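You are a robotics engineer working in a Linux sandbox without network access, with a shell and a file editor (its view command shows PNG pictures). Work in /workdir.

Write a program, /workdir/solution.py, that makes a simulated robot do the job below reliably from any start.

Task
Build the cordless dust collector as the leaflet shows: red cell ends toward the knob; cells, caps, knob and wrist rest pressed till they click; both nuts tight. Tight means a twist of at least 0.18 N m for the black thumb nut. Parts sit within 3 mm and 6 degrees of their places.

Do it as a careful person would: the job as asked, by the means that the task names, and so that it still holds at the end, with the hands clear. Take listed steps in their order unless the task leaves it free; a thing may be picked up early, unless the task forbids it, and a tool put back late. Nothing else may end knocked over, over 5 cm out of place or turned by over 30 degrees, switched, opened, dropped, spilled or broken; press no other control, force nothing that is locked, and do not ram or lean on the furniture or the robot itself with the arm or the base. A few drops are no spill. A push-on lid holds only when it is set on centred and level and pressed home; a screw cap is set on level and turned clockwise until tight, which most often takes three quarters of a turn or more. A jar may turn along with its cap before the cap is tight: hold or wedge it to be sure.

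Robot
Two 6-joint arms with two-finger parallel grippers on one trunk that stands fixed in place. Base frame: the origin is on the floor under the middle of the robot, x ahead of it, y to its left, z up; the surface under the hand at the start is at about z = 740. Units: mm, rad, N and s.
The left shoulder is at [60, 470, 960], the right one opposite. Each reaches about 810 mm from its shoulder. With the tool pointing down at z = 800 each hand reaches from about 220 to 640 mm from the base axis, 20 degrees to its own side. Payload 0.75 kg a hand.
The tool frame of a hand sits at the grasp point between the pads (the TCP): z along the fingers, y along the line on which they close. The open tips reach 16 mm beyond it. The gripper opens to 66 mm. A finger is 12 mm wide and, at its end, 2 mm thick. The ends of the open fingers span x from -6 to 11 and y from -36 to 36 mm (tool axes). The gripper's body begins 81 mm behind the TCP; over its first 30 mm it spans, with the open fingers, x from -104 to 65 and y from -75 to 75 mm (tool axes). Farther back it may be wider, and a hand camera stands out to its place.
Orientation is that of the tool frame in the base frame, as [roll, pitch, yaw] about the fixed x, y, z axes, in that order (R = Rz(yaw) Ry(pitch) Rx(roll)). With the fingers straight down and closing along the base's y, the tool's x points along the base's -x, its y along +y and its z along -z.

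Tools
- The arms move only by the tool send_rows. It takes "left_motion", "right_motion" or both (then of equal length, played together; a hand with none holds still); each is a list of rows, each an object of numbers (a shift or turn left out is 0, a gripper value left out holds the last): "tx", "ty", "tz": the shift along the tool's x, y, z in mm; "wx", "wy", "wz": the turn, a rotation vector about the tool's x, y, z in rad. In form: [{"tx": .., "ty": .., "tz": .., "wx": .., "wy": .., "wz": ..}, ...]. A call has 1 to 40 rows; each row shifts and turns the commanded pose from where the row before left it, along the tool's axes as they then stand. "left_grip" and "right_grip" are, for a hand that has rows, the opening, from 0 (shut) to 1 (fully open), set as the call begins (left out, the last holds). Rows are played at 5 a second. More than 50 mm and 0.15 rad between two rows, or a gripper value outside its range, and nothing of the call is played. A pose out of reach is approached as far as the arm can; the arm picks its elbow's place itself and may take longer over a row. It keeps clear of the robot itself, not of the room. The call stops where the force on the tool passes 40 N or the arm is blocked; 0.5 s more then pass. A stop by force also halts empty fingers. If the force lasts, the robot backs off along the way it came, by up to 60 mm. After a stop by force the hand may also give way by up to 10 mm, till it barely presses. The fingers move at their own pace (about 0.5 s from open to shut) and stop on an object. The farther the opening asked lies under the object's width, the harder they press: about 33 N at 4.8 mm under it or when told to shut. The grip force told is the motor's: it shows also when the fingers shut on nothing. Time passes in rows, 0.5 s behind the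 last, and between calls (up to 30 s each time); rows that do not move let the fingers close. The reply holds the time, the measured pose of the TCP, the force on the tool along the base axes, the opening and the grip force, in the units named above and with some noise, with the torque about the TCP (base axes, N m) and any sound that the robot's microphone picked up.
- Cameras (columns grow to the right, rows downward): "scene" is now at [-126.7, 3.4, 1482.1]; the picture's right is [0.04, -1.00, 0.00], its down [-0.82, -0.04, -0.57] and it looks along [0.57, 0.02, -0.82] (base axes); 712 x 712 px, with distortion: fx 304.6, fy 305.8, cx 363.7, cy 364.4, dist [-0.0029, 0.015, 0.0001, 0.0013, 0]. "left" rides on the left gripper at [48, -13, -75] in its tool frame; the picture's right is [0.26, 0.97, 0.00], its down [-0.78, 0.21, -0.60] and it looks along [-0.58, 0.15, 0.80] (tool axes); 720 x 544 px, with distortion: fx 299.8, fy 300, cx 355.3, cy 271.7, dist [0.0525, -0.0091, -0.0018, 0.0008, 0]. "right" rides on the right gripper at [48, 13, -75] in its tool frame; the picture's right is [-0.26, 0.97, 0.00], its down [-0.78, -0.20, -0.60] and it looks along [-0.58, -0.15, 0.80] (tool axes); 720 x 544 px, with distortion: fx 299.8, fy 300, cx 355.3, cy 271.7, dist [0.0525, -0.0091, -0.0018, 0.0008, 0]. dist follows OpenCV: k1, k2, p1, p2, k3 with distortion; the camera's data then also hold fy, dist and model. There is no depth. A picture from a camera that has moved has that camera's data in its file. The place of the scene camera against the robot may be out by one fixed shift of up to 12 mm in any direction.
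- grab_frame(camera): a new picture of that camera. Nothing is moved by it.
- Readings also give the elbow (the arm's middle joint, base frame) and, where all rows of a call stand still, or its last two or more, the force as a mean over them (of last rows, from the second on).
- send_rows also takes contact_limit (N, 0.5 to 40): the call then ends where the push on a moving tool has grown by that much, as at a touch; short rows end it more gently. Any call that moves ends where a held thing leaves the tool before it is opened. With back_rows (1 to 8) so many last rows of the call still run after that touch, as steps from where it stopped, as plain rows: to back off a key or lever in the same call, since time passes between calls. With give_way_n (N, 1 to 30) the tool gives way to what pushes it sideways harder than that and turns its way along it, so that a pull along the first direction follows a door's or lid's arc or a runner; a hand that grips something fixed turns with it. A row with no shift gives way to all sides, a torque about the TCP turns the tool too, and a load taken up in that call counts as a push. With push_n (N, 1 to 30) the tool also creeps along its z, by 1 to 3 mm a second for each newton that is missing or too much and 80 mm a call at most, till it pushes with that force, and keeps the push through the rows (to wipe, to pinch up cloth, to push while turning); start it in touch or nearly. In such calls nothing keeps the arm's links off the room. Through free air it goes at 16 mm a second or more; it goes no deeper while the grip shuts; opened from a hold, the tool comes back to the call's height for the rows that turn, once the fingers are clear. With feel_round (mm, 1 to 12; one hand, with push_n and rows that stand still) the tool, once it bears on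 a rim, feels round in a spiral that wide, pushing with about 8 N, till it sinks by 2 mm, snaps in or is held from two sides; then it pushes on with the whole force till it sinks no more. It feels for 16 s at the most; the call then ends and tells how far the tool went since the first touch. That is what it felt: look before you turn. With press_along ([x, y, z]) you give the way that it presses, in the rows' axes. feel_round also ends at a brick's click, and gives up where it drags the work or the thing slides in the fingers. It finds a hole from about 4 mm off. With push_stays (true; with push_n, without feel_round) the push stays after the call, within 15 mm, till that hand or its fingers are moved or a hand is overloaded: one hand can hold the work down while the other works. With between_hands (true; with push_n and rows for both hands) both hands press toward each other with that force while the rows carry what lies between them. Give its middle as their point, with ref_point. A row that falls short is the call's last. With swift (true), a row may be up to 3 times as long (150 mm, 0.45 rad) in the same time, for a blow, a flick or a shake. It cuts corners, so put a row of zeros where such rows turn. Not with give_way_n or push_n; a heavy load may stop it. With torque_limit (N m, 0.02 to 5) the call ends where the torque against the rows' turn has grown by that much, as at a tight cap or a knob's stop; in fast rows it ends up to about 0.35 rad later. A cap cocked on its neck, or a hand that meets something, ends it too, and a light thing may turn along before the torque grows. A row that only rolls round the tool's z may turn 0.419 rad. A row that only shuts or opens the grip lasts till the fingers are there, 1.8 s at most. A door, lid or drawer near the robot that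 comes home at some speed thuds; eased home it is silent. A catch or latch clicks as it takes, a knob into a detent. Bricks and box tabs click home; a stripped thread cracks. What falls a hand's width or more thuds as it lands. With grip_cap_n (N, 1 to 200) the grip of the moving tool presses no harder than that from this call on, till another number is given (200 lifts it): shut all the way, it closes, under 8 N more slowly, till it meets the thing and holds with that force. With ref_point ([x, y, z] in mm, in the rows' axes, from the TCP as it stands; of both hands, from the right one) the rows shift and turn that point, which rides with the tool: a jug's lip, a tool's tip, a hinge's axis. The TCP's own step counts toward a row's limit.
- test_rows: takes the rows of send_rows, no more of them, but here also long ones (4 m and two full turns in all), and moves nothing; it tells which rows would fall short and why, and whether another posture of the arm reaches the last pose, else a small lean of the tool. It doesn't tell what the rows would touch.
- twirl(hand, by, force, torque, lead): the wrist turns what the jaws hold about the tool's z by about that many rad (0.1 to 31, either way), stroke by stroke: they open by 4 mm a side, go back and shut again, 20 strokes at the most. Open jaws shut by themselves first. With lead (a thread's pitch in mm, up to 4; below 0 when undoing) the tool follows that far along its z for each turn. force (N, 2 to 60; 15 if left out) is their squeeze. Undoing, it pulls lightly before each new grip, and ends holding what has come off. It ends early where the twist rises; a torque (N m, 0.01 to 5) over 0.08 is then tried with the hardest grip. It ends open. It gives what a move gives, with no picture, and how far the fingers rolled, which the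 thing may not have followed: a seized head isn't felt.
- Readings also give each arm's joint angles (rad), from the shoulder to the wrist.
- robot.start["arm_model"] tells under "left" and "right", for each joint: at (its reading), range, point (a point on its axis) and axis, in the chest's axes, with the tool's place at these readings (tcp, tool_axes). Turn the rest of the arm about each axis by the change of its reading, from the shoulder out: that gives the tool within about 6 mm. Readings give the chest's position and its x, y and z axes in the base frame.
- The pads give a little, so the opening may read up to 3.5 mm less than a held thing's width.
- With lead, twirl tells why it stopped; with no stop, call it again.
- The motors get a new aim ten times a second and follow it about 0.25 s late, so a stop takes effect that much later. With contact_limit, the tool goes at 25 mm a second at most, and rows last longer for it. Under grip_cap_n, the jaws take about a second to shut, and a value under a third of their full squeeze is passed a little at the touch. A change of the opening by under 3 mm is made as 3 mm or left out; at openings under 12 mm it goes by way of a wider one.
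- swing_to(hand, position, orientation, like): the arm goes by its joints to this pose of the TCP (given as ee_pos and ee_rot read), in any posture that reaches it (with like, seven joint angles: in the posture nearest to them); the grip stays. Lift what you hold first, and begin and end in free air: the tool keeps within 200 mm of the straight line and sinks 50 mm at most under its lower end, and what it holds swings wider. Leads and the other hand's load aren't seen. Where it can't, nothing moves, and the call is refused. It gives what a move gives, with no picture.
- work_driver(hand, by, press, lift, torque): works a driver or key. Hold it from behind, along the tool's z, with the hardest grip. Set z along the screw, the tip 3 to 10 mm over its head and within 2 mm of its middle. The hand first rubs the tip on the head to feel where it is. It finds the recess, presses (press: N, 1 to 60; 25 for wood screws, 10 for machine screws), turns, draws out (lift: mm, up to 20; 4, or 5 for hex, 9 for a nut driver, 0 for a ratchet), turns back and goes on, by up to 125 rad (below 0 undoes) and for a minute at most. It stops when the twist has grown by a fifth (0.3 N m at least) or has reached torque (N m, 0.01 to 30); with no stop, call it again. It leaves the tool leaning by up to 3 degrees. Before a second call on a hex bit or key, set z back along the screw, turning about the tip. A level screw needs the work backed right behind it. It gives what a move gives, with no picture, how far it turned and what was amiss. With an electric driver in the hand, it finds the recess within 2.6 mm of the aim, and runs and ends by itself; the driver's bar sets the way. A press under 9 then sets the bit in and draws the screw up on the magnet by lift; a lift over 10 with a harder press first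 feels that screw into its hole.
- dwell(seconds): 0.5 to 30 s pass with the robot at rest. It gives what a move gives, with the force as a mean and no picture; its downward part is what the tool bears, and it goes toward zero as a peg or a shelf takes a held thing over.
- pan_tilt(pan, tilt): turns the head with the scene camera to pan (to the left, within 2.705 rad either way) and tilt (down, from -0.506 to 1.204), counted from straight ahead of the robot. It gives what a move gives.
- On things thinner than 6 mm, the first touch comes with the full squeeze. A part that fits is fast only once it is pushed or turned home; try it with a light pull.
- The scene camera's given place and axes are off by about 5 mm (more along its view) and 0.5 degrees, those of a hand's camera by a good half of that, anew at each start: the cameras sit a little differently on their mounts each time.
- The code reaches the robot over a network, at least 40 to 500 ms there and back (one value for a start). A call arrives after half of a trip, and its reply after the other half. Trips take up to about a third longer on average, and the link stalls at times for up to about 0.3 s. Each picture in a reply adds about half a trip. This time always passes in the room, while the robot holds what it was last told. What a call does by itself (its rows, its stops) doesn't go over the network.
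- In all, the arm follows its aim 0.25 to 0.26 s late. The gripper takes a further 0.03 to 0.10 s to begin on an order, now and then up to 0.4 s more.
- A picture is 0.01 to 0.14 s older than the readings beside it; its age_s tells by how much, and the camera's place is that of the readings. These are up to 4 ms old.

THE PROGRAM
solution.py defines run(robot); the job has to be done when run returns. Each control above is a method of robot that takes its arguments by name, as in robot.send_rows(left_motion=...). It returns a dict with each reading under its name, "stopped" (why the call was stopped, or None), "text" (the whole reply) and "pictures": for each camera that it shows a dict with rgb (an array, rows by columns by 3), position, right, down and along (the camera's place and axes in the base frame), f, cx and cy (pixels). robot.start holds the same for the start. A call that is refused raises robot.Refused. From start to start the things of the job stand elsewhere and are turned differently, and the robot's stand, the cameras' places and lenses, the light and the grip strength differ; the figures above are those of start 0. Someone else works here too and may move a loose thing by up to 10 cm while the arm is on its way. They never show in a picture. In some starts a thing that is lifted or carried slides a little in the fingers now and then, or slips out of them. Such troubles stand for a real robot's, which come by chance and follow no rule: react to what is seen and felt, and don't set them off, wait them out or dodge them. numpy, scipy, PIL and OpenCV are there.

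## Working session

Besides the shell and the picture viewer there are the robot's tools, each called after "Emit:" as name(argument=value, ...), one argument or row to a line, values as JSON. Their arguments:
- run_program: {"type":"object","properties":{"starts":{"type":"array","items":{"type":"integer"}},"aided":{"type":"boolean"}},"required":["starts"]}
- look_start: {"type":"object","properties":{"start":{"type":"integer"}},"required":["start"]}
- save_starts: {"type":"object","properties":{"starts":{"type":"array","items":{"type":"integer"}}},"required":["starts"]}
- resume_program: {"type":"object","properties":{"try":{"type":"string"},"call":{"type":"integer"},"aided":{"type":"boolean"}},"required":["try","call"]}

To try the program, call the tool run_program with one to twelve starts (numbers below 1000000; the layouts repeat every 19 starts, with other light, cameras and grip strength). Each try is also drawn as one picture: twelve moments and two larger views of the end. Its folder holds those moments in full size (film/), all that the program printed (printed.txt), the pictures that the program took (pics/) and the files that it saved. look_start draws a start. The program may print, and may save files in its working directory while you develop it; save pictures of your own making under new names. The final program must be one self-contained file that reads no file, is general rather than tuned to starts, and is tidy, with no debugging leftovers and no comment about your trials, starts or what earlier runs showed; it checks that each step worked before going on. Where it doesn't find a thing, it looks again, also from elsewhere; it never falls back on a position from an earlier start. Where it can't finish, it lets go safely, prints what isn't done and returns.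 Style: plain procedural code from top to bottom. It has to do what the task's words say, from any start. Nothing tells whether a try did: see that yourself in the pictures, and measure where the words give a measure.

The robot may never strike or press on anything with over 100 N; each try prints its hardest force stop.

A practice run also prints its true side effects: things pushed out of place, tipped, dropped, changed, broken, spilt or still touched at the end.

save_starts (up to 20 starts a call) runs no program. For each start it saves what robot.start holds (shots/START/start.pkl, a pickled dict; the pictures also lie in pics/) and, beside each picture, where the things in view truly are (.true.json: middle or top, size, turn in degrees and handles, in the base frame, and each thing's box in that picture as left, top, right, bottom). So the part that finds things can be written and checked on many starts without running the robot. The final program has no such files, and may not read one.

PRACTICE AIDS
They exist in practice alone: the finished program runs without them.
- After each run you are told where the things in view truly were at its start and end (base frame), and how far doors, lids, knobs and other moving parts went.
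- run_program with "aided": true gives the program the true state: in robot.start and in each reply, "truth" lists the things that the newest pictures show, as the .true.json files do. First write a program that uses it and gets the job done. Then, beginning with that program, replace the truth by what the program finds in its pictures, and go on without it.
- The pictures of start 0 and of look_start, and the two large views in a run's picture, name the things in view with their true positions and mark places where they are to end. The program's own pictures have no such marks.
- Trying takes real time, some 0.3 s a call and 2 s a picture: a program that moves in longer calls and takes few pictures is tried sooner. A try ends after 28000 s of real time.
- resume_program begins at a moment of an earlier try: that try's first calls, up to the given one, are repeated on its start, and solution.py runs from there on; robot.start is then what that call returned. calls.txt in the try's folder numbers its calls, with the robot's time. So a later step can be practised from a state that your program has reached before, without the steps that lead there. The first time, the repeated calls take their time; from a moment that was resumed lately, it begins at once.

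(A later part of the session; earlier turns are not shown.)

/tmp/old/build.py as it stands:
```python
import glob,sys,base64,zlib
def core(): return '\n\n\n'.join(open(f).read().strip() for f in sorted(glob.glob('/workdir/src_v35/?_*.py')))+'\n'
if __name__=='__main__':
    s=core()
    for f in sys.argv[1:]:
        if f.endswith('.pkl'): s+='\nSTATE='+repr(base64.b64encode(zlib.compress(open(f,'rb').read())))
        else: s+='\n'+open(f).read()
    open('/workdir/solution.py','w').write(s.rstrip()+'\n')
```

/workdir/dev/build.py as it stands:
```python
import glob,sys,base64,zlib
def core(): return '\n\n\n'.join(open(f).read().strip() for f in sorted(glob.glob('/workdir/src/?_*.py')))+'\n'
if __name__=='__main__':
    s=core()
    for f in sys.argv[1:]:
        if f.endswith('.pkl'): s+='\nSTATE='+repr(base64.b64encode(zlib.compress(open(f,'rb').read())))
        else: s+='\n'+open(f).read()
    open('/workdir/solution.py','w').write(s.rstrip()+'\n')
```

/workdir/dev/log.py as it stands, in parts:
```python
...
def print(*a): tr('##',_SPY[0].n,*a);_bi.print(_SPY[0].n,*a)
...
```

```bash
cd /workdir; for s in 58 59 63 66; do echo "== $s"; grep -v "^CP\|^PLAN\| grasp\|heard: snap$\|push 5\|push 10\|push 18\|push 4\|FOUND\|^DRAG\|stroke.*False" runs/040_start$s/trace.txt | cut -c1-200; done
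```

```text
== 58
CALIB 10 [0.4 0.6 0.5 0.4 0.3 0.6]
  base 0.94/361 [-11.8 -5.4 0.3 -0.0 -0.0 -3.7]
 dragged [-47.2 -49.6] 6.4
  held 0.69/106 [0.2 0.1 -0.5 0.6 -0.0 -2.9]
  off_seat 69 rotor 0.5 0.86/99 [0.5 -0.1 0.1 -0.2 -0.7 -1.1] 
  off_seat 97 rotor 0.6 0.83/94 [-0.6 -0.1 0.2 -0.1 -0.2 0.5] 
  TEXT 119 the right : [-1.4, -3.4, -25.0] | row 3 (right hand): sank
  at [0.3 -0.3 0.2 0.3 0.1 0.0]
  off_seat 126 rotor 0.5 0.83/91 [0.4 -0.2 0.2 0.0 -0.6 -1.9] 
  TEXT 147 the right : [-1.8, -1.6, -5.2] | row 3 (right hand): sank
  at [-0.8 -0.7 1.5 -0.2 0.7 0.0]
  TEXT 222 the right : [0.2, -0.1, -5.8] | heard: snap | row 3 (right hand): sank
  TEXT 245 the right : [0.1, -0.2, -5.3] | heard: snap | row 3 (right hand): sank
  base 0.80/214 [2.3 -4.0 -0.2 0.1 -0.0 4.0]
 dragged [-0.9 84.9] 15.4
 notice 344 housing True 0.97/168 [590.0 310.0 744.0] [1.9 -9.0 -0.1] tilt 0.0
  off_seat 371 housing 0.9 0.95/122 [-0.5 0.7 0.2 -0.1 -0.1 0.1] 
  sway 0.04 391 [1.5 -0.7 14.1] -> [-2.5 1.0 10.9 0.4 0.3 -0.2] F [2.6 -2.2 1.0]
  off_seat 398 filter 1.3 0.97/101 [0.7 1.0 0.5 0.1 -0.2 0.2] 
  held 0.62/140 [0.4 -0.0 0.1 -0.0 0.0 -0.4]
  base 0.58/33 [-0.4 0.1 0.1 0.2 0.0 -0.0]
  off_seat 425 grille 2.7 0.93/281 [0.4 -0.1 1.3 -1.2 -0.3 -0.1] 
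  off_seat 427 grille 1.8 0.95/340 [-0.0 -0.2 1.6 -0.1 0.0 0.1] 
  base 0.58/53 [0.4 0.2 0.1 0.2 0.1 -0.1]
  TEXT 465 the left : [-3.4, 2.4, -6.6] | row 3 (left hand): sank
  base 0.64/68 [-1.0 1.4 0.9 -0.2 -0.2 0.8]
STROKE left 8 2.66
  base 0.81/110 [-1.5 2.4 0.7 -0.2 -0.1 0.9]
  TEXT 632 row 33 (left hand): the torque grew by the amount asked
  stroke 632 h 0.2 0.92/46 turned 2.24 True tq -0.27 moved [-1.0 -0.5 -0.7] base [442.7 37.3 16.8]
  stroke 648 h -0.4 0.90/45 turned 0.33 True tq 0.27 0.33 0.4 0.45 0.52 moved [0.2 -0.1 -0.4] base [442.5 38.3 16.9]
  held 0.93/41 [0.1 -0.3 0.1 -2.1 0.5 -0.0]
  TEXT 671 the right : [-1.2, -2.9, -6.4] | row 3 (right hand): sank
STROKE right 0 5.74
  TEXT 760 row 25 (right hand): the torque grew by the amount asked
  stroke 760 h 1.5 0.86/49 turned 4.49 True tq 0.11 -0.3 moved [-1.3 -0.2 -1.0] base [442.5 35.5 17.6]
  stroke 775 h 1.1 0.89/50 turned 0.33 True tq 0.15 0.27 0.36 0.47 0.64 moved [-0.2 -0.7 -0.9] base [442.3 35.4 17.5]
## 777 The dust collector is built.
cpu 28.997845206999997
== 59
CALIB 10 [0.7 0.8 0.4 1.0 0.9 0.6]
  base 0.95/415 [12.7 3.6 -0.1 0.0 -0.0 1.3]
 dragged [-24.9 -73.4] 6.4
  off_seat 68 rotor 0.5 0.81/84 [-0.5 0.1 0.5 0.0 -0.0 -1.6] 
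  off_seat 95 rotor 0.7 0.88/88 [-0.4 -0.6 0.6 0.1 0.3 0.3] 
  held 0.86/90 [0.1 0.0 -0.2 0.2 -0.2 -3.4]
  off_seat 117 rotor 0.8 0.82/79 [0.6 -0.1 0.6 0.3 -0.4 -0.1] 
  push 26 140 [-0.7 -0.9 1.4] -> [-0.5 -0.7 0.4] F [2.6 4.6 20.2]
 cramped [-15]
 replan
  held 0.75/38 [-1.5 -0.0 3.3 0.1 -1.7 -0.6]
 replan
  TEXT 281 the right : [0.1, 0.4, -3.8] | row 3 (right hand): sank
  at [0.1 0.3 2.8 -1.4 1.4 -2.4]
 cramped [-15]
  TEXT 306 the right : [0.2, -0.2, -5.2] | heard: snap | row 3 (right hand): sank
  TEXT 330 the right : [-0.7, -5.5, -8.9] | row 3 (right hand): sank
  base 0.87/271 [-0.0 2.0 0.6 0.0 0.0 1.1]
  at [-0.2 0.4 1.2 -0.2 -0.3 -0.0]
  push 26 363 [0.5 -0.6 -0.7] -> [0.8 -0.5 -1.7] F [9.1 9.6 23.4]
  base 0.89/362 [4.5 1.9 -0.3 -0.0 0.1 5.5]
 dragged [2.4 52.1] 12.5
 notice 385 housing True 0.96/169 [536.0 378.0 744.0] [2.3 -12.6 0.7] tilt 0.0
  held 0.96/98 [0.1 -0.2 -7.3 -0.2 -0.1 -0.0]
  off_seat 416 housing 0.8 0.95/161 [-0.1 0.8 0.1 -0.1 -0.1 -0.0] 
  off_seat 443 filter 1.0 0.98/102 [0.5 -0.1 0.5 -0.3 0.1 0.1] 
  held 0.87/212 [0.1 -0.2 -5.8 0.4 0.0 0.1]
  TEXT 463 the left : [-1.0, 1.1, -15.2] | row 3 (left hand): sank
  at [0.2 0.7 -0.0 0.1 0.1 -0.0]
  off_seat 470 grille 1.6 0.92/289 [-1.0 0.5 0.7 0.9 0.2 -0.1] 
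STROKE left 8 2.0300000000000002
  TEXT 721 row 4 (left hand): the torque grew by the amount asked
  stroke 721 h 0.2 0.86/44 turned 0.18 True tq -0.35 moved [0.1 -0.2 -0.1] base [392.7 70.8 -151.1]
  stroke 738 h -0.1 0.92/46 turned 0.54 True tq 0.47 0.4 0.51 0.35 0.31 0.42 0.53 0.52 moved [-4.9 3.7 -0.4] base [392.6 70.4 -151.0]
  base 0.87/288 [0.1 -2.1 -0.5 -0.2 0.1 0.2]
STROKE left 0 5.670000000000001
  TEXT 854 row 30 (left hand): the torque grew by the amount asked
  stroke 854 h 2.2 0.69/33 turned 4.84 True tq 0.13 -0.28 moved [0.4 -0.3 -0.9] base [391.7 72.1 -151.2]
  stroke 869 h 0.1 0.74/34 turned 0.19 True tq 0.33 0.55 0.57 moved [0.2 1.4 -0.1] base [390.8 72.7 -151.2]
## 871 The dust collector is built.
cpu 31.760651117000002
== 63
CALIB 10 [0.6 0.7 0.4 0.6 0.7 0.9]
  base 0.91/305 [5.1 -4.2 -0.2 -0.0 0.1 0.3]
 dragged [-67.2 -5.6] -11.9
  base 0.93/356 [3.8 -0.7 -0.7 -0.0 -0.0 2.7]
 dragged [-56.5 -2.9] 4.9
 notice 87 rotor True 0.83/128 [379.7 42.7 760.0] [8.9 1.6 0.4] tilt 1.0
  off_seat 109 rotor 0.4 0.86/80 [0.4 0.2 0.4 -0.1 0.0 -0.9] 
  held 0.78/119 [-0.8 0.5 -0.0 -0.9 0.1 5.4]
  off_seat 158 rotor 0.7 0.88/88 [-0.5 0.5 0.6 0.1 -0.3 -0.9] 
 notice 162 rotor True 0.67/91 [701.0 -146.9 739.5] [4.1 -1.0 -1.0] tilt 0.0
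  held 0.49/70 [-0.4 -0.0 -0.3 -0.1 0.2 0.0]
  off_seat 189 rotor 0.7 0.70/56 [0.0 -0.7 0.3 -0.5 0.1 -1.2] 
  TEXT 233 the left : [-1.6, 0.0, 0.0]
  TEXT 291 the left : [0.2, 1.7, -5.3] | row 3 (left hand): sank
  at [-0.1 0.3 0.7 -0.2 -0.1 0.0]
  TEXT 321 the right : [-1.5, -2.5, -0.3]
  base 0.81/247 [3.3 -0.9 0.2 -0.0 -0.1 -0.7]
  at [-0.6 0.3 0.4 -1.1 -0.5 0.0]
 cramped [15]
 cramped [-15]
  base 0.88/181 [-3.5 -1.2 0.6 0.0 0.5 0.2]
 cramped [-15]
  TEXT 404 the right : [-0.1, 0.0, -5.6] | heard: snap | row 3 (right hand): sank
 notice 411 knob True 0.94/34 [434.0 -306.0 740.0] [9.7 -8.1 -0.5] tilt 0.0
  held 0.72/64 [1.9 0.2 -2.7 -0.1 -4.1 -0.3]
  sway 0.04 451 [1.0 4.4 12.3] -> [-0.0 -4.0 2.4 -1.3 -0.1 0.4] F [-6.9 -14.4 2.6]
  base 0.84/150 [3.2 1.1 0.3 -0.1 -0.0 0.5]
  off_seat 492 housing 0.8 0.95/136 [0.1 0.8 0.3 -0.1 -0.1 0.1] 
  off_seat 522 filter 1.2 1.00/106 [1.1 0.6 0.6 0.0 -0.2 -0.0] 
  held 0.51/141 [-0.0 0.3 0.1 -0.1 -0.2 -0.1]
## 532 Trying again: the grille slipped out.
 confirm 540 grille True 0.88/338 [385.7 456.4 752.7] [2.6 -0.2 0.2] tilt 0.0
 SEARCHED 540 grille ['[388.3 456.2 752.9]']
  held 0.49/128 [-1.2 0.2 0.2 -0.0 0.2 0.2]
  base 0.55/30 [0.0 -0.3 0.2 -0.0 0.2 0.0]
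  base 0.58/32 [-0.4 0.1 -0.1 0.0 0.0 0.1]
  TEXT 561 the left : [-0.5, 0.6, -0.9]
  base 0.57/31 [-0.4 0.4 -0.0 0.0 0.0 0.1]
  base 0.58/32 [-0.3 0.0 0.1 -0.0 -0.0 -0.1]
  off_seat 576 grille 1.1 0.97/310 [0.5 0.3 0.7 -0.6 -0.0 -0.0] 
  base 0.53/117 [0.7 0.1 0.7 0.1 -0.1 0.0]
  TEXT 616 the left : [-3.2, 1.3, -6.4] | row 3 (left hand): sank
  base 0.58/45 [-0.2 -0.2 -0.4 -0.1 -0.0 0.2]
STROKE left 0 5.670000000000001
  TEXT 707 row 38 (left hand): the held thing left the tool
  stroke 707 h 1.1 0.74/37 turned 5.39 True tq 0.15 0.0 moved [5.7 8.9 -0.5] base [389.7 136.3 -93.1]
  base 0.81/130 [-0.5 -4.3 0.9 0.1 -0.1 2.4]
  stroke 722 h 0.1 0.83/40 turned 0.32 True tq 0.24 0.32 0.37 0.44 0.64 moved [-0.9 1.3 -0.2] base [385.4 137.0 -90.8]
STROKE left 0 5.670000000000001
  TEXT 836 row 27 (left hand): the torque grew by the amount asked
  stroke 836 h 0.9 0.84/37 turned 4.61 True tq 0.13 -0.31 moved [-0.2 0.7 -0.8] base [383.9 135.2 -91.0]
  stroke 854 h -0.1 0.76/34 turned 0.34 True tq 0.5 0.28 0.32 0.58 0.52 moved [-0.5 -3.8 0.2] base [383.6 135.5 -91.1]
## 856 The dust collector is built.
cpu 38.183192188
== 66
CALIB 10 [0.8 0.8 0.6 1.1 0.9 1.2]
  base 0.91/354 [-0.2 -2.2 0.1 -0.2 0.2 2.1]
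 dragged [-22.8 -48.9] 6.2
  base 0.90/285 [-0.5 1.4 -0.3 0.1 -0.0 1.8]
 dragged [-18.8 -46.9] -10.8
  held 0.67/105 [-0.2 1.0 -0.1 0.4 0.0 -2.0]
  off_seat 86 rotor 0.7 0.85/84 [0.2 -0.3 0.2 0.1 -0.8 -0.7] 
  off_seat 111 rotor 0.4 0.85/79 [-0.3 0.3 0.2 0.4 -0.1 -0.3] 
 notice 114 rotor True 0.77/122 [690.0 -336.0 740.0] [6.4 9.6 -0.1] tilt 0.0
  TEXT 131 the right : [-3.9, -0.7, -25.0] | row 3 (right hand): sank
  base 0.78/186 [2.5 1.6 0.5 -0.0 0.1 0.1]
  at [0.7 0.4 -0.3 -1.4 1.2 0.0]
  off_seat 138 rotor 0.7 0.74/65 [0.6 0.3 -0.5 0.2 -0.1 0.3] 
  TEXT 208 the right : [-2.2, -2.5, -5.3] | row 3 (right hand): sank
  at [-0.7 -0.6 -0.1 0.4 -0.5 0.0]
  base 0.82/288 [-2.5 0.5 0.4 -0.2 -0.2 -0.0]
  TEXT 235 the right : [0.1, -0.1, -4.7] | heard: snap | row 3 (right hand): sank
 cramped [-15]
  TEXT 260 the right : [0.3, -0.3, -5.9] | heard: snap | row 3 (right hand): sank
 cramped [-15]
  TEXT 285 the right : [0.0, -0.1, -4.7] | heard: snap | row 3 (right hand): sank
  TEXT 310 the right : [-1.6, -3.0, -9.0] | row 3 (right hand): sank
  at [-0.0 0.0 1.3 0.3 -0.3 0.0]
  base 0.82/308 [-1.8 1.7 0.9 0.0 0.0 -3.3]
 dragged [14.4 126.8] -23.8
 notice 366 housing True 0.97/191 [594.0 300.0 744.0] [-6.3 -7.9 1.0] tilt 0.0
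  off_seat 399 housing 0.6 0.90/137 [0.1 0.6 -0.1 0.1 0.1 -0.1] 
  off_seat 425 filter 2.0 0.92/90 [1.9 0.5 1.0 0.3 0.2 0.0] 
  held 0.58/158 [0.6 -0.4 0.1 0.1 0.1 0.2]
  off_seat 450 grille 1.1 0.93/259 [0.5 0.2 -0.1 0.4 0.4 -0.1] 
  TEXT 472 the right : [-2.8, -3.7, -6.5] | row 3 (right hand): sank
STROKE right 21 1.4700000000000002
  base 0.76/100 [-1.1 -4.4 0.0 -0.3 0.1 -0.5]
  base 0.59/72 [0.5 0.1 0.9 -0.1 -0.2 -0.1]
  TEXT 784 row 20 (right hand): the torque grew by the amount asked
  stroke 784 h 0.6 0.87/41 turned 1.38 True tq -0.4 moved [1.3 -1.8 -0.1] base [438.0 26.4 153.1]
  stroke 810 h 0.1 0.85/41 turned 1.05 True tq 0.36 0.3 0.21 0.3 0.34 0.41 0.35 0.41 0.37 0.4 0.46 0.44 0.45 0.5 0.54 moved [-0.4 -1.7 -0.9] base [436.9 26.3 153.4]
  TEXT 832 the right : [-3.2, -4.8, -6.6] | row 3 (right hand): sank
  base 0.57/123 [0.9 1.9 0.2 0.6 -0.1 0.8]
STROKE right 0 5.74
  TEXT 921 row 35 (right hand): the torque grew by the amount asked
  stroke 921 h 0.7 0.90/43 turned 5.16 True tq 0.12 -0.21 moved [-5.9 5.7 -0.9] base [435.4 23.1 154.3]
  base 0.65/123 [0.4 1.3 0.1 0.0 0.0 0.8]
  stroke 936 h 0.3 0.88/43 turned 0.26 True tq 0.16 0.29 0.44 0.53 moved [0.2 -0.1 -0.6] base [434.4 22.1 155.1]
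## 938 The dust collector is built.
cpu 36.109466514
```

```bash
cd /workdir; grep -h "Trying again" runs/0[23]*/printed.txt runs/040*/printed.txt 2>/dev/null | grep -i "slipped\|not in the fingers" | sed 's/^[0-9]* //' | sort | uniq -c; grep -l "slipped\|not in the fingers" runs/0[23]*/printed.txt runs/040*/printed.txt | while read f; do echo $f $(grep -h "slipped\|not in the fingers" $f | awk '{print $1,$5,$6}' | head -5 | tr '\n' ';'); done; grep -c thud runs/040*/trace.txt
```

```text
      2 Trying again: the cell is not in the fingers as it should be.
      7 Trying again: the cell slipped out.
      2 Trying again: the grille slipped out.
      1 Trying again: the housing slipped out.
      1 Trying again: the nut is not in the fingers as it should be.
      4 Trying again: the rotor is not in the fingers as it should be.
runs/025_start0/printed.txt the in the;the in the;the in the;the in the;the in the;
runs/034_start45/printed.txt 203 cell is;
runs/035_start41/printed.txt 207 cell slipped;
runs/035_start43/printed.txt 517 grille slipped;
runs/035_start48/printed.txt 247 cell slipped;
runs/038_start45/printed.txt 304 cell slipped;339 cell is;340 cell slipped;
runs/038_start49/printed.txt 218 cell slipped;884 cell slipped;1075 housing slipped;
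runs/038_start50/printed.txt 126 rotor is;170 rotor is;194 rotor is;252 rotor is;
runs/040_start57/printed.txt 584 nut is;
runs/040_start63/printed.txt 532 grille slipped;
runs/040_start72/printed.txt 247 cell slipped;
runs/040_start57/trace.txt:0
runs/040_start58/trace.txt:0
runs/040_start59/trace.txt:0
runs/040_start61/trace.txt:0
runs/040_start63/trace.txt:0
runs/040_start66/trace.txt:0
runs/040_start71/trace.txt:0
runs/040_start72/trace.txt:0
runs/040_start73/trace.txt:0
runs/040_start75/trace.txt:0
```

```bash
cd /workdir; ls dev | tr '\n' ' '; ls pics | head; ls start0 start0/pics; ls runs/040_start75/pics | head -30
```

```text
D12.pkl Ts0.pkl Ts1.pkl Ts2.pkl V19.pkl adj.py ba.py ba0.py ba1.py ba2.py build.py cal0.py cal12.pkl cp.pkl drop.py e39.py e50.py e51.py e52.py e53.py e54.py e55.py ed.py fing.py id0.py id1.py id2.py lay.py lay2.py lib0.py log.py main.py mk.sh mkcp.py mont.py off.py p26.sh see.py state.py t1.py t10.py t11.py t12.py t13.py t14.py t15.py t16.py t17.py t18.py t19.py t2.py t20.py t21.py t22.py t23.py t24.py t25.py t26.py t27.py t28.py t29.py t3.py t30.py t31.py t32.py t33.py t34.py t35.py t36.py t37.py t38.py t39.py t4.py t40.py t41.py t42.py t43.py t44.py t5.py t50.py t51.py t52.py t53.py t54.py t55.py t56.py t6.py t60.py t61.py t7.py t70.py t7b.py t8.py t9.py t9b.py trace.py trk0.py tt.sh vis0.py x1.py x10.py x11.py x12.py x13.py x14.py x15.py x16.py x2.py x3.py x4.py x5.py x6.py x7.py x8.py x9.py start0:
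pics

start0/pics:
000_left.json
000_left.png
000_right.json
000_right.png
000_scene.json
000_scene.png
000_left.json
000_left.png
000_right.json
000_right.png
000_scene.json
000_scene.png
006_scene.json
006_scene.png
009_left.json
009_left.png
011_left.json
011_left.png
014_left.json
014_left.png
016_left.json
016_left.png
019_left.json
019_left.png
024_right.json
024_right.png
026_right.json
026_right.png
029_right.json
029_right.png
031_right.json
031_right.png
034_right.json
034_right.png
037_scene.json
037_scene.png
```

View /workdir/runs/040_start75/film.png

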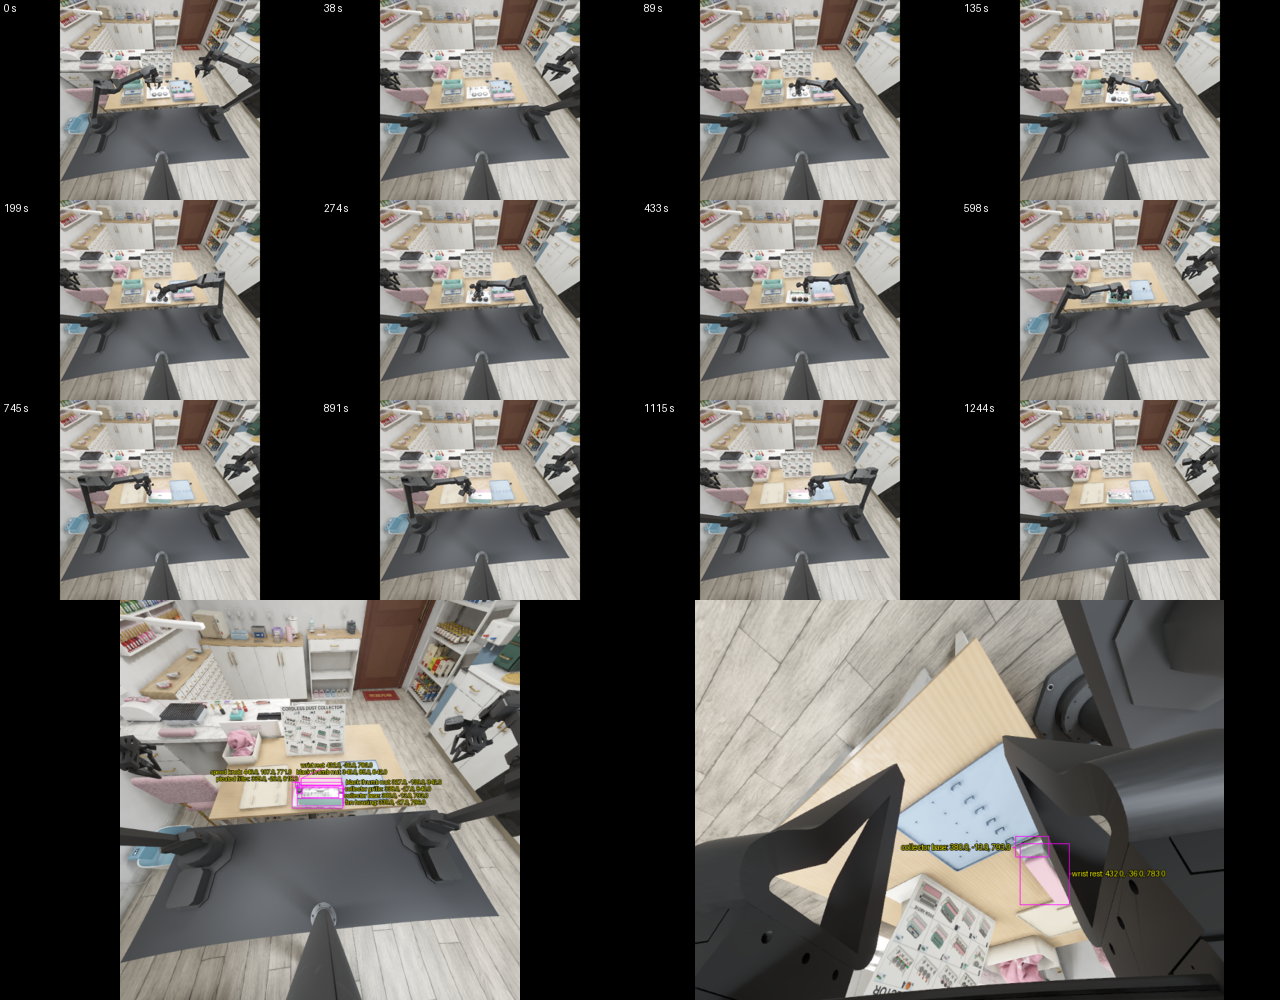

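```bash
cd /workdir; ls runs | head -14 | tr '\n' ' '; ls runs/001*/pics | grep png | tr '\n' ' '; ls runs/002*/pics | grep png | tr '\n' ' '; cat dev/mont.py; grep -l -i leaflet dev/*.py
```

```text
002_start2 003_start0 004_start0 005_start0 006_start0 006_start2 006_start6 007_start0 008_start19 009_start20 009_start21 009_start22 009_start23 009_start24 000_left.png 000_right.png 000_scene.png import sys,pickle,cv2,numpy as np
def mont(ims,cols,labels=None,out='/workdir/v.png',scale=1):
    ims=[cv2.resize(i,None,fx=scale,fy=scale,interpolation=cv2.INTER_CUBIC if scale>1 else cv2.INTER_AREA) if scale!=1 else i.copy() for i in ims]
    H=max(i.shape[0] for i in ims);W=max(i.shape[1] for i in ims)
    rows=(len(ims)+cols-1)//cols
    M=np.zeros((rows*H,cols*W,3),np.uint8)
    for k,i in enumerate(ims):
        i=np.ascontiguousarray(i)
        if labels is not None: cv2.putText(i,str(labels[k]),(5,22),0,0.7,(255,255,0),2)
        M[k//cols*H:k//cols*H+i.shape[0],k%cols*W:k%cols*W+i.shape[1]]=i
    cv2.imwrite(out,M[...,::-1])
if __name__=='__main__':
    L=pickle.load(open(sys.argv[1]+'/log.pkl','rb'));idx=eval(sys.argv[2])
    mont([L[i]['pic']['rgb'] for i in idx],int(sys.argv[3]),list(idx),scale=float(sys.argv[4]) if len(sys.argv)>4 else 1)ls: cannot access 'runs/001*/pics': No such file or directory
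```

```bash
cd /workdir; ls runs/002_start2/pics runs/003_start0/pics runs/004_start0/pics| grep -c png; python3 - <<'E'
import glob,cv2,numpy as np
fs=sorted(glob.glob('/workdir/runs/00[345]_start0/pics/*.png'))
print(len(fs))
fs=[f for f in fs if 'scene' not in f][:60]
ims=[cv2.resize(cv2.imread(f),(180,136),interpolation=cv2.INTER_AREA) for f in fs]
for i,f in zip(ims,fs): cv2.putText(i,f.split('/')[3][:3]+'/'+f.split('/')[-1][:5],(2,14),0,.5,(0,0,255),1)
while len(ims)%8: ims.append(ims[0]*0)
cv2.imwrite('/workdir/v.png',np.vstack([np.hstack(ims[i:i+8]) for i in range(0,len(ims),8)]))
E
```

```text
49
59
```

View /workdir/v.png

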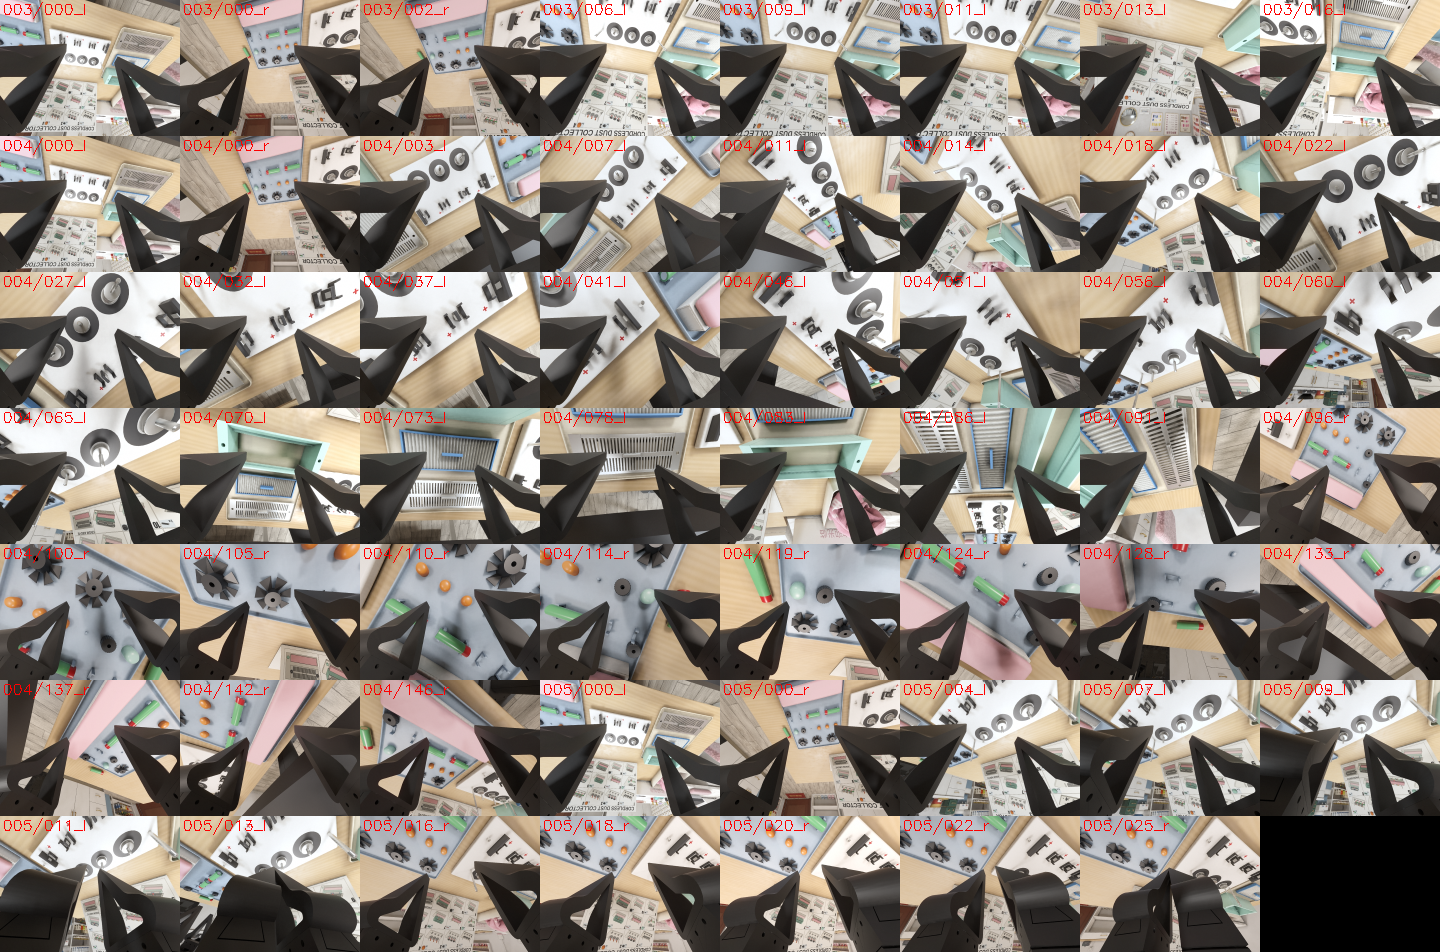

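```bash
cd /workdir; python3 - <<'E'
import cv2,numpy as np
r=lambda f:cv2.imread('/workdir/runs/'+f)
a=r('003_start0/pics/013_left.png')[::-1,::-1]
a=cv2.resize(a[60:470,130:650],(1440,1135),interpolation=cv2.INTER_CUBIC)
cv2.imwrite('v.png',a)
cv2.imwrite('v1.png',np.vstack([np.hstack([r('004_start0/pics/070_left.png'),r('004_start0/pics/083_left.png')]),np.hstack([r('004_start0/pics/073_left.png'),r('004_start0/pics/078_left.png')])]))
E
```

```text
(no output)
```

View /workdir/v.png

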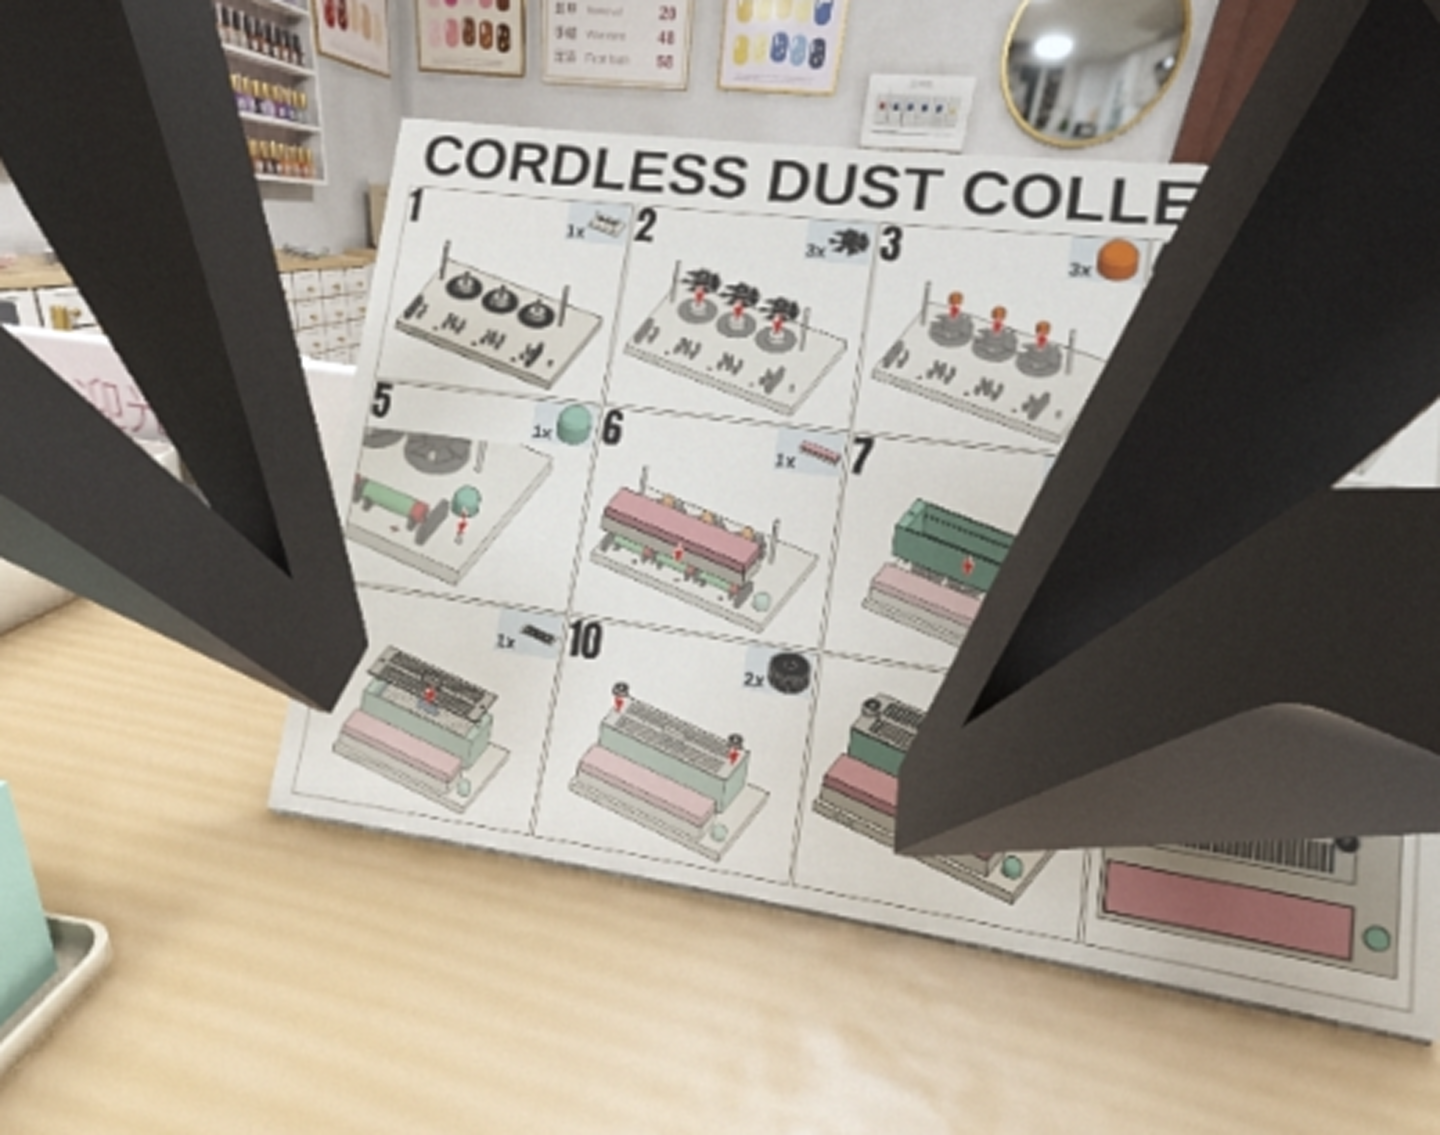

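View /workdir/v1.png

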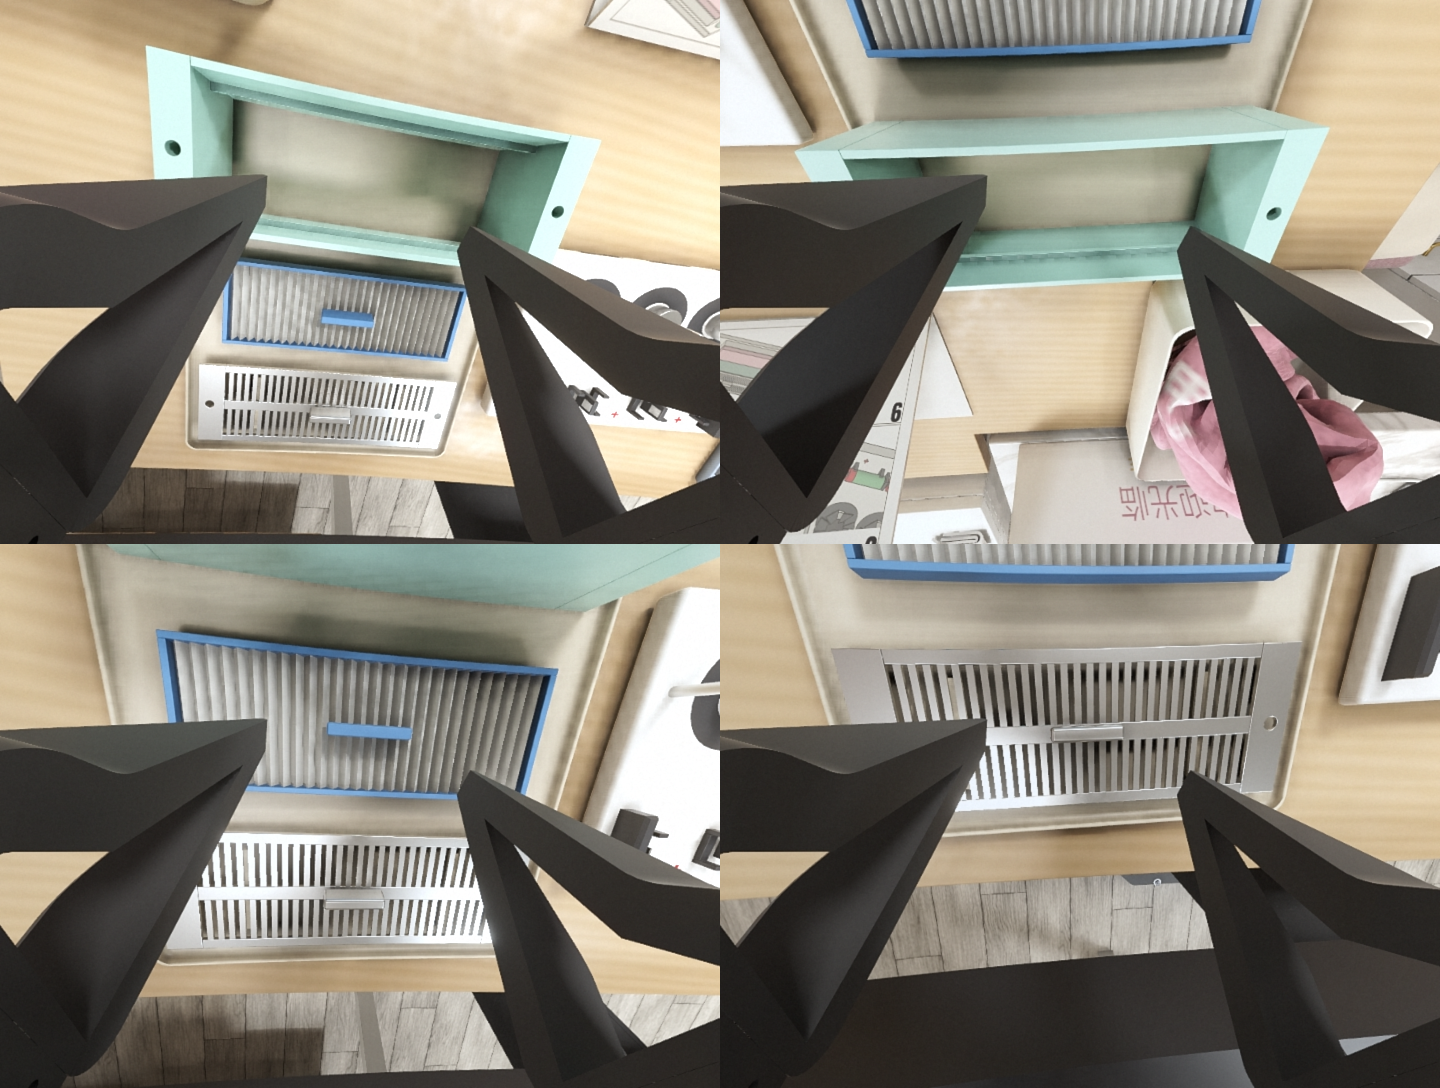

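```bash
cd /workdir; grep -h CALIB runs/0[34]*/trace.txt | sort -k4 | awk '{print $2,$3,$4,$5,$6,$7,$8}' | tr -d '[]' | awk '{m=0;for(i=2;i<=7;i++)if($i>m)m=$i;print m,$1}' | sort -n | tail -5; grep -n TRACED runs/0[34]*/trace.txt | grep -v 038_start45; cat dev/ed.py; python3 dev/build.py; awk 'length>125{print NR": "length}' solution.py | wc -l;  awk 'length>125{print NR": "$0}' solution.py; python3 -m pyflakes solution.py
```

```text
1.3 10
1.3 10
1.3 10
1.4 10
1.6 10
runs/034_start49/trace.txt:92:TRACED [72.3 -102.0 -0.2 -0.0 0.0 6.6]
runs/035_start47/trace.txt:157:TRACED [-1.2 8.0 0.3 0.1 -0.1 -1.3]
runs/040_start57/trace.txt:135:TRACED [-32.1 10.9 0.3 -0.2 -0.0 7.5]
def sub(p,a,b):
    s=open(p).read();assert s.count(a)>=1,(p,a);open(p,'w').write(s.replace(a,b))
def cut(p,a,b,new):
    s=open(p).read();i=s.index(a);j=s.index(b,i) if b else len(s);open(p,'w').write(s[:i]+new+s[j:])
import glob
A,B,C,D,E,F,G,H,I,J=[glob.glob(f'/workdir/src/{c}_*.py')[0] for c in 'abcdefghij']
43
269:     return follow(robot, hand, [pressing(hand, pad @ rz(turn * np.sin(3 * t)) @ inv(pad) @ goal, 2.5 * np.sin(t) * along - [0, 0, 5])
349: BLADE = [(x, y, z - t) for x, y, z in ((12, 3.76, 8.16), (12, -3.05, -0.6), (29.2, 9.79, 5.66), (29.5, -9.79, 2.74)) for t in (0, 1)]
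350: CUSHION = [(120 - 6.8 * (1 - np.cos(t)), 27 - 6.8 * (1 - np.cos(t)), 46 - 7.8 * (1 - np.sin(t))) for t in np.linspace(0, PI / 2, 4)]
364:                + [piece for k in (-1, 1) for piece in (drum(112.5 * k, 0, 3.65, 72, 72.05, 'hole'), box(0, 36.4 * k, 103, 2.5, 42, 45.5, 'mint'))],
365:     'filter': frame(101.2, 37, 96.8, 33.7, 0.8, 11.1, 'blue') + [box(0, 0, 21.6, 2.85, 9, 24, 'blue'), box(0, 0, 100, 35, 1, 8, 'grey', False)],
366:     'grille': [box(0, 0, 122.3, 42.4, 0, 2.3, 'steel'), box(0, 0, 100, 4.7, 0, 2.5, 'steel'), box(0, 0, 19.3, 2.8, 2.3, 17.3, 'grey')]
388: TINT = {'dark': (-0.33, -0.34, -0.33, -255), 'hole': (-0.33, -0.34, -0.33, -255), 'white': (-1, 0, 1, -255), 'red': (0.8, -0.8, 0, 0),
611:             nudged = [points] + [points + 0.01 * e for e in np.eye(3)] + [points + 1e-4 * np.cross(e, points) for e in np.eye(3)]
622: # ---------------------------------------------------------------- finding things roughly, in a picture laid flat on the table
637:     'base': (20, 2 * PI, 0.5, [('white', 0.8, 0, -10, 138, 14, 0), ('white', 0.4, 0, 0, 142, 87, 8), ('white', -0.7, 0, 0, 165, 110, 10)]
643:     'filter': (22, PI, 0.12, [('blue', 1, 0, 0, 103, 39, 7), ('blue', 0.2, 0, 0, 20, 6, 0), ('blue', -0.7, 0, 0, 120, 56, 10),
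683:     return np.clip(grain / 0.03 - 0.3, 0, 1) * np.clip((1 - cv2.blur(light, (3, 3))) / 0.15, 0, 1) * looks_like(view, 'plain')
736:     """The likeliest places (x, y, yaw) of a kind of thing, outside the taken part of the map and not sought in vain before."""
791:         follow(robot, hand, [raised(hand, pose, z) for z in np.linspace(pose[2, 3], height, int((height - pose[2, 3]) / 25) + 2)[1:]],
830:     path = [raised(hand, tool(hand, q), safe_height(hand, tool(hand, q))) for q in level_way(hand, arm['q'], raised(hand, goal, height))]
878:             arms[hand].update(offset=own[:6], shift=own[6:9], mount=at(*own[9:12]) @ first[hand] @ pose_of(np.r_[0, 0, 0, own[12:]]))
879:         misses = [vector_of(inv(tool(hand, q)) @ base['pose'] @ inv(arms[hand]['mount'] @ seen)) for hand, q, seen in sightings]
928: COUNTS = {'base': 1, 'tray': 2, 'housing': 1, 'rest': 1, 'filter': 1, 'grille': 1, 'rotor': 3, 'cell': 3, 'cap': 3, 'knob': 1, 'nut': 2}
966:     SHAPES['base'] = SHAPES['base'] + [solid(apply(seat, piece['points']), piece['colour'], piece['traced'] and piece['colour'] != 'dark')
1000:     """Where a thing's middle is not looked for: near what is taken, out of reach, and on strange things that could pass for it."""
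1048:         for tilt in [np.eye(4)] + [rx(angle) for angle in (-0.4, -0.2, 0.2, 0.4)] + [ry(angle) for angle in (-0.3, -0.12, 0.12, 0.3)]:
1068:     rough = scan(view, thing, [at(x, y) @ turned for turned in [prior @ rz(turn) for turn in turns] for x in steps for y in steps], 1.5)
1119:     found = max([fit(view, base, rough, [5, 5, 0.1, 0.001, 0.001, 0.05], (4, 3, 2)) for rough in roughs], key=lambda result: result['count'])
1142:     """Look for a part of some kind: where it was lost, with the scene camera, and with the hands' cameras all over the table."""
1147:     alike = [apply(thing['pose'], piece['points']) for thing in things for piece in SHAPES[thing['kind']] if piece['colour'] in colours]
1189: GRIPS = {'base': (26, 0, 23, 0, 0), 'rotor': (26, 9.5, 8.5, 0, 25), 'cap': (17.6, 2.5, 11.5, 0, 6.3), 'cell': (17.7, -6, 15, 0, 8),
1195: BODY_CORNERS = [(x, y * side, z) for x, y, z in ((65, 36, -70), (35, 75, -78), (-30, 75, -78), (-104, 36, -81)) for side in (-1, 1)]
1244:     return dict(points=underside(opening or span(thing['kind'])), near=cv2.dilate(heights, disc(2)), wide=cv2.dilate(heights, disc(8)))
1265:         cost = strain(hand, pose, lift) + 8 * sum(abs(hold[:3, 1] @ other[:3, 1]) > 0.85 and apart(hold @ PAD, other @ PAD) < 8 for other in shun)
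1285:                             best = dict(cost=cost + put + take, taking=take, thing=thing, hand=hand, grip=grip, up=up, down=down)
1292:     return [stop for stop in STOPS.get(thing['kind'], ()) if all(apart(base @ stop, other['pose']) > 62 for other in every(thing['kind']))]
1296:     """The move toward the hardest free seat of a kind: straight there, or to a stop. A part that lies on the base goes first."""
1302:         ways = [dict(way_to_move(thing, thing['pose'], base @ seat, around, mouth), seat=seat, stop=None) for thing, around in parts]
1353:         takes = np.array([[np.median([reach_cost(hand, kind, *level(thing['pose'])) for thing in every(kind)] or 0)] for hand in HANDS])
1360:             cost += (np.maximum(0, TRUNK_X + 80 - (middles + directions * level(seat)[0]).real) / 15) ** 2 if kind in CLICKING else 0
1370:     taken = covered([corners_of(thing) for thing in things if thing is not base], 0) | room['strange'] & (MAP_X > room['edge'] + 200)
1372:     rim = np.r_[np.add.outer(np.linspace(-145, 145, 20), [-90j, 90j]).ravel(), np.add.outer(np.linspace(-90j, 90j, 13), [-145, 145]).ravel()]
1387:     effort = np.min([np.maximum(*[reach_cost(hand, 'base', spots, 1) for spots in (held, held + shift)]) for hand in HANDS], 0)
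1465:     clutter = np.array([max(np.percentile(sample(sharp, pixels(view, apply(place @ at(along), beside * [1, side, 1]))[None]), 85)
1528:     follow(robot, hand, [pressing(hand, at(*step * away) @ pose, step / 12 * away - [0, 0, 3]) for step in range(0, 19, 2)], free=False)
1536:     """Look at the base and, unless it is under load, at the held part; gives the tool's pose that puts the part on a seat."""
1566:         if arm['clicked'] or height_over(hand, goal) > mouth - 2.5 or apart(tool(hand), goal) > (10 if kind in SMALL else 16):
1819:             thing['pose'] = arm['origin'] if apart(last, arm['origin']) < 15 else lying(thing['kind'], *last[:2, 3], yaw_of(last))
python3.13: No module named pyflakes
```

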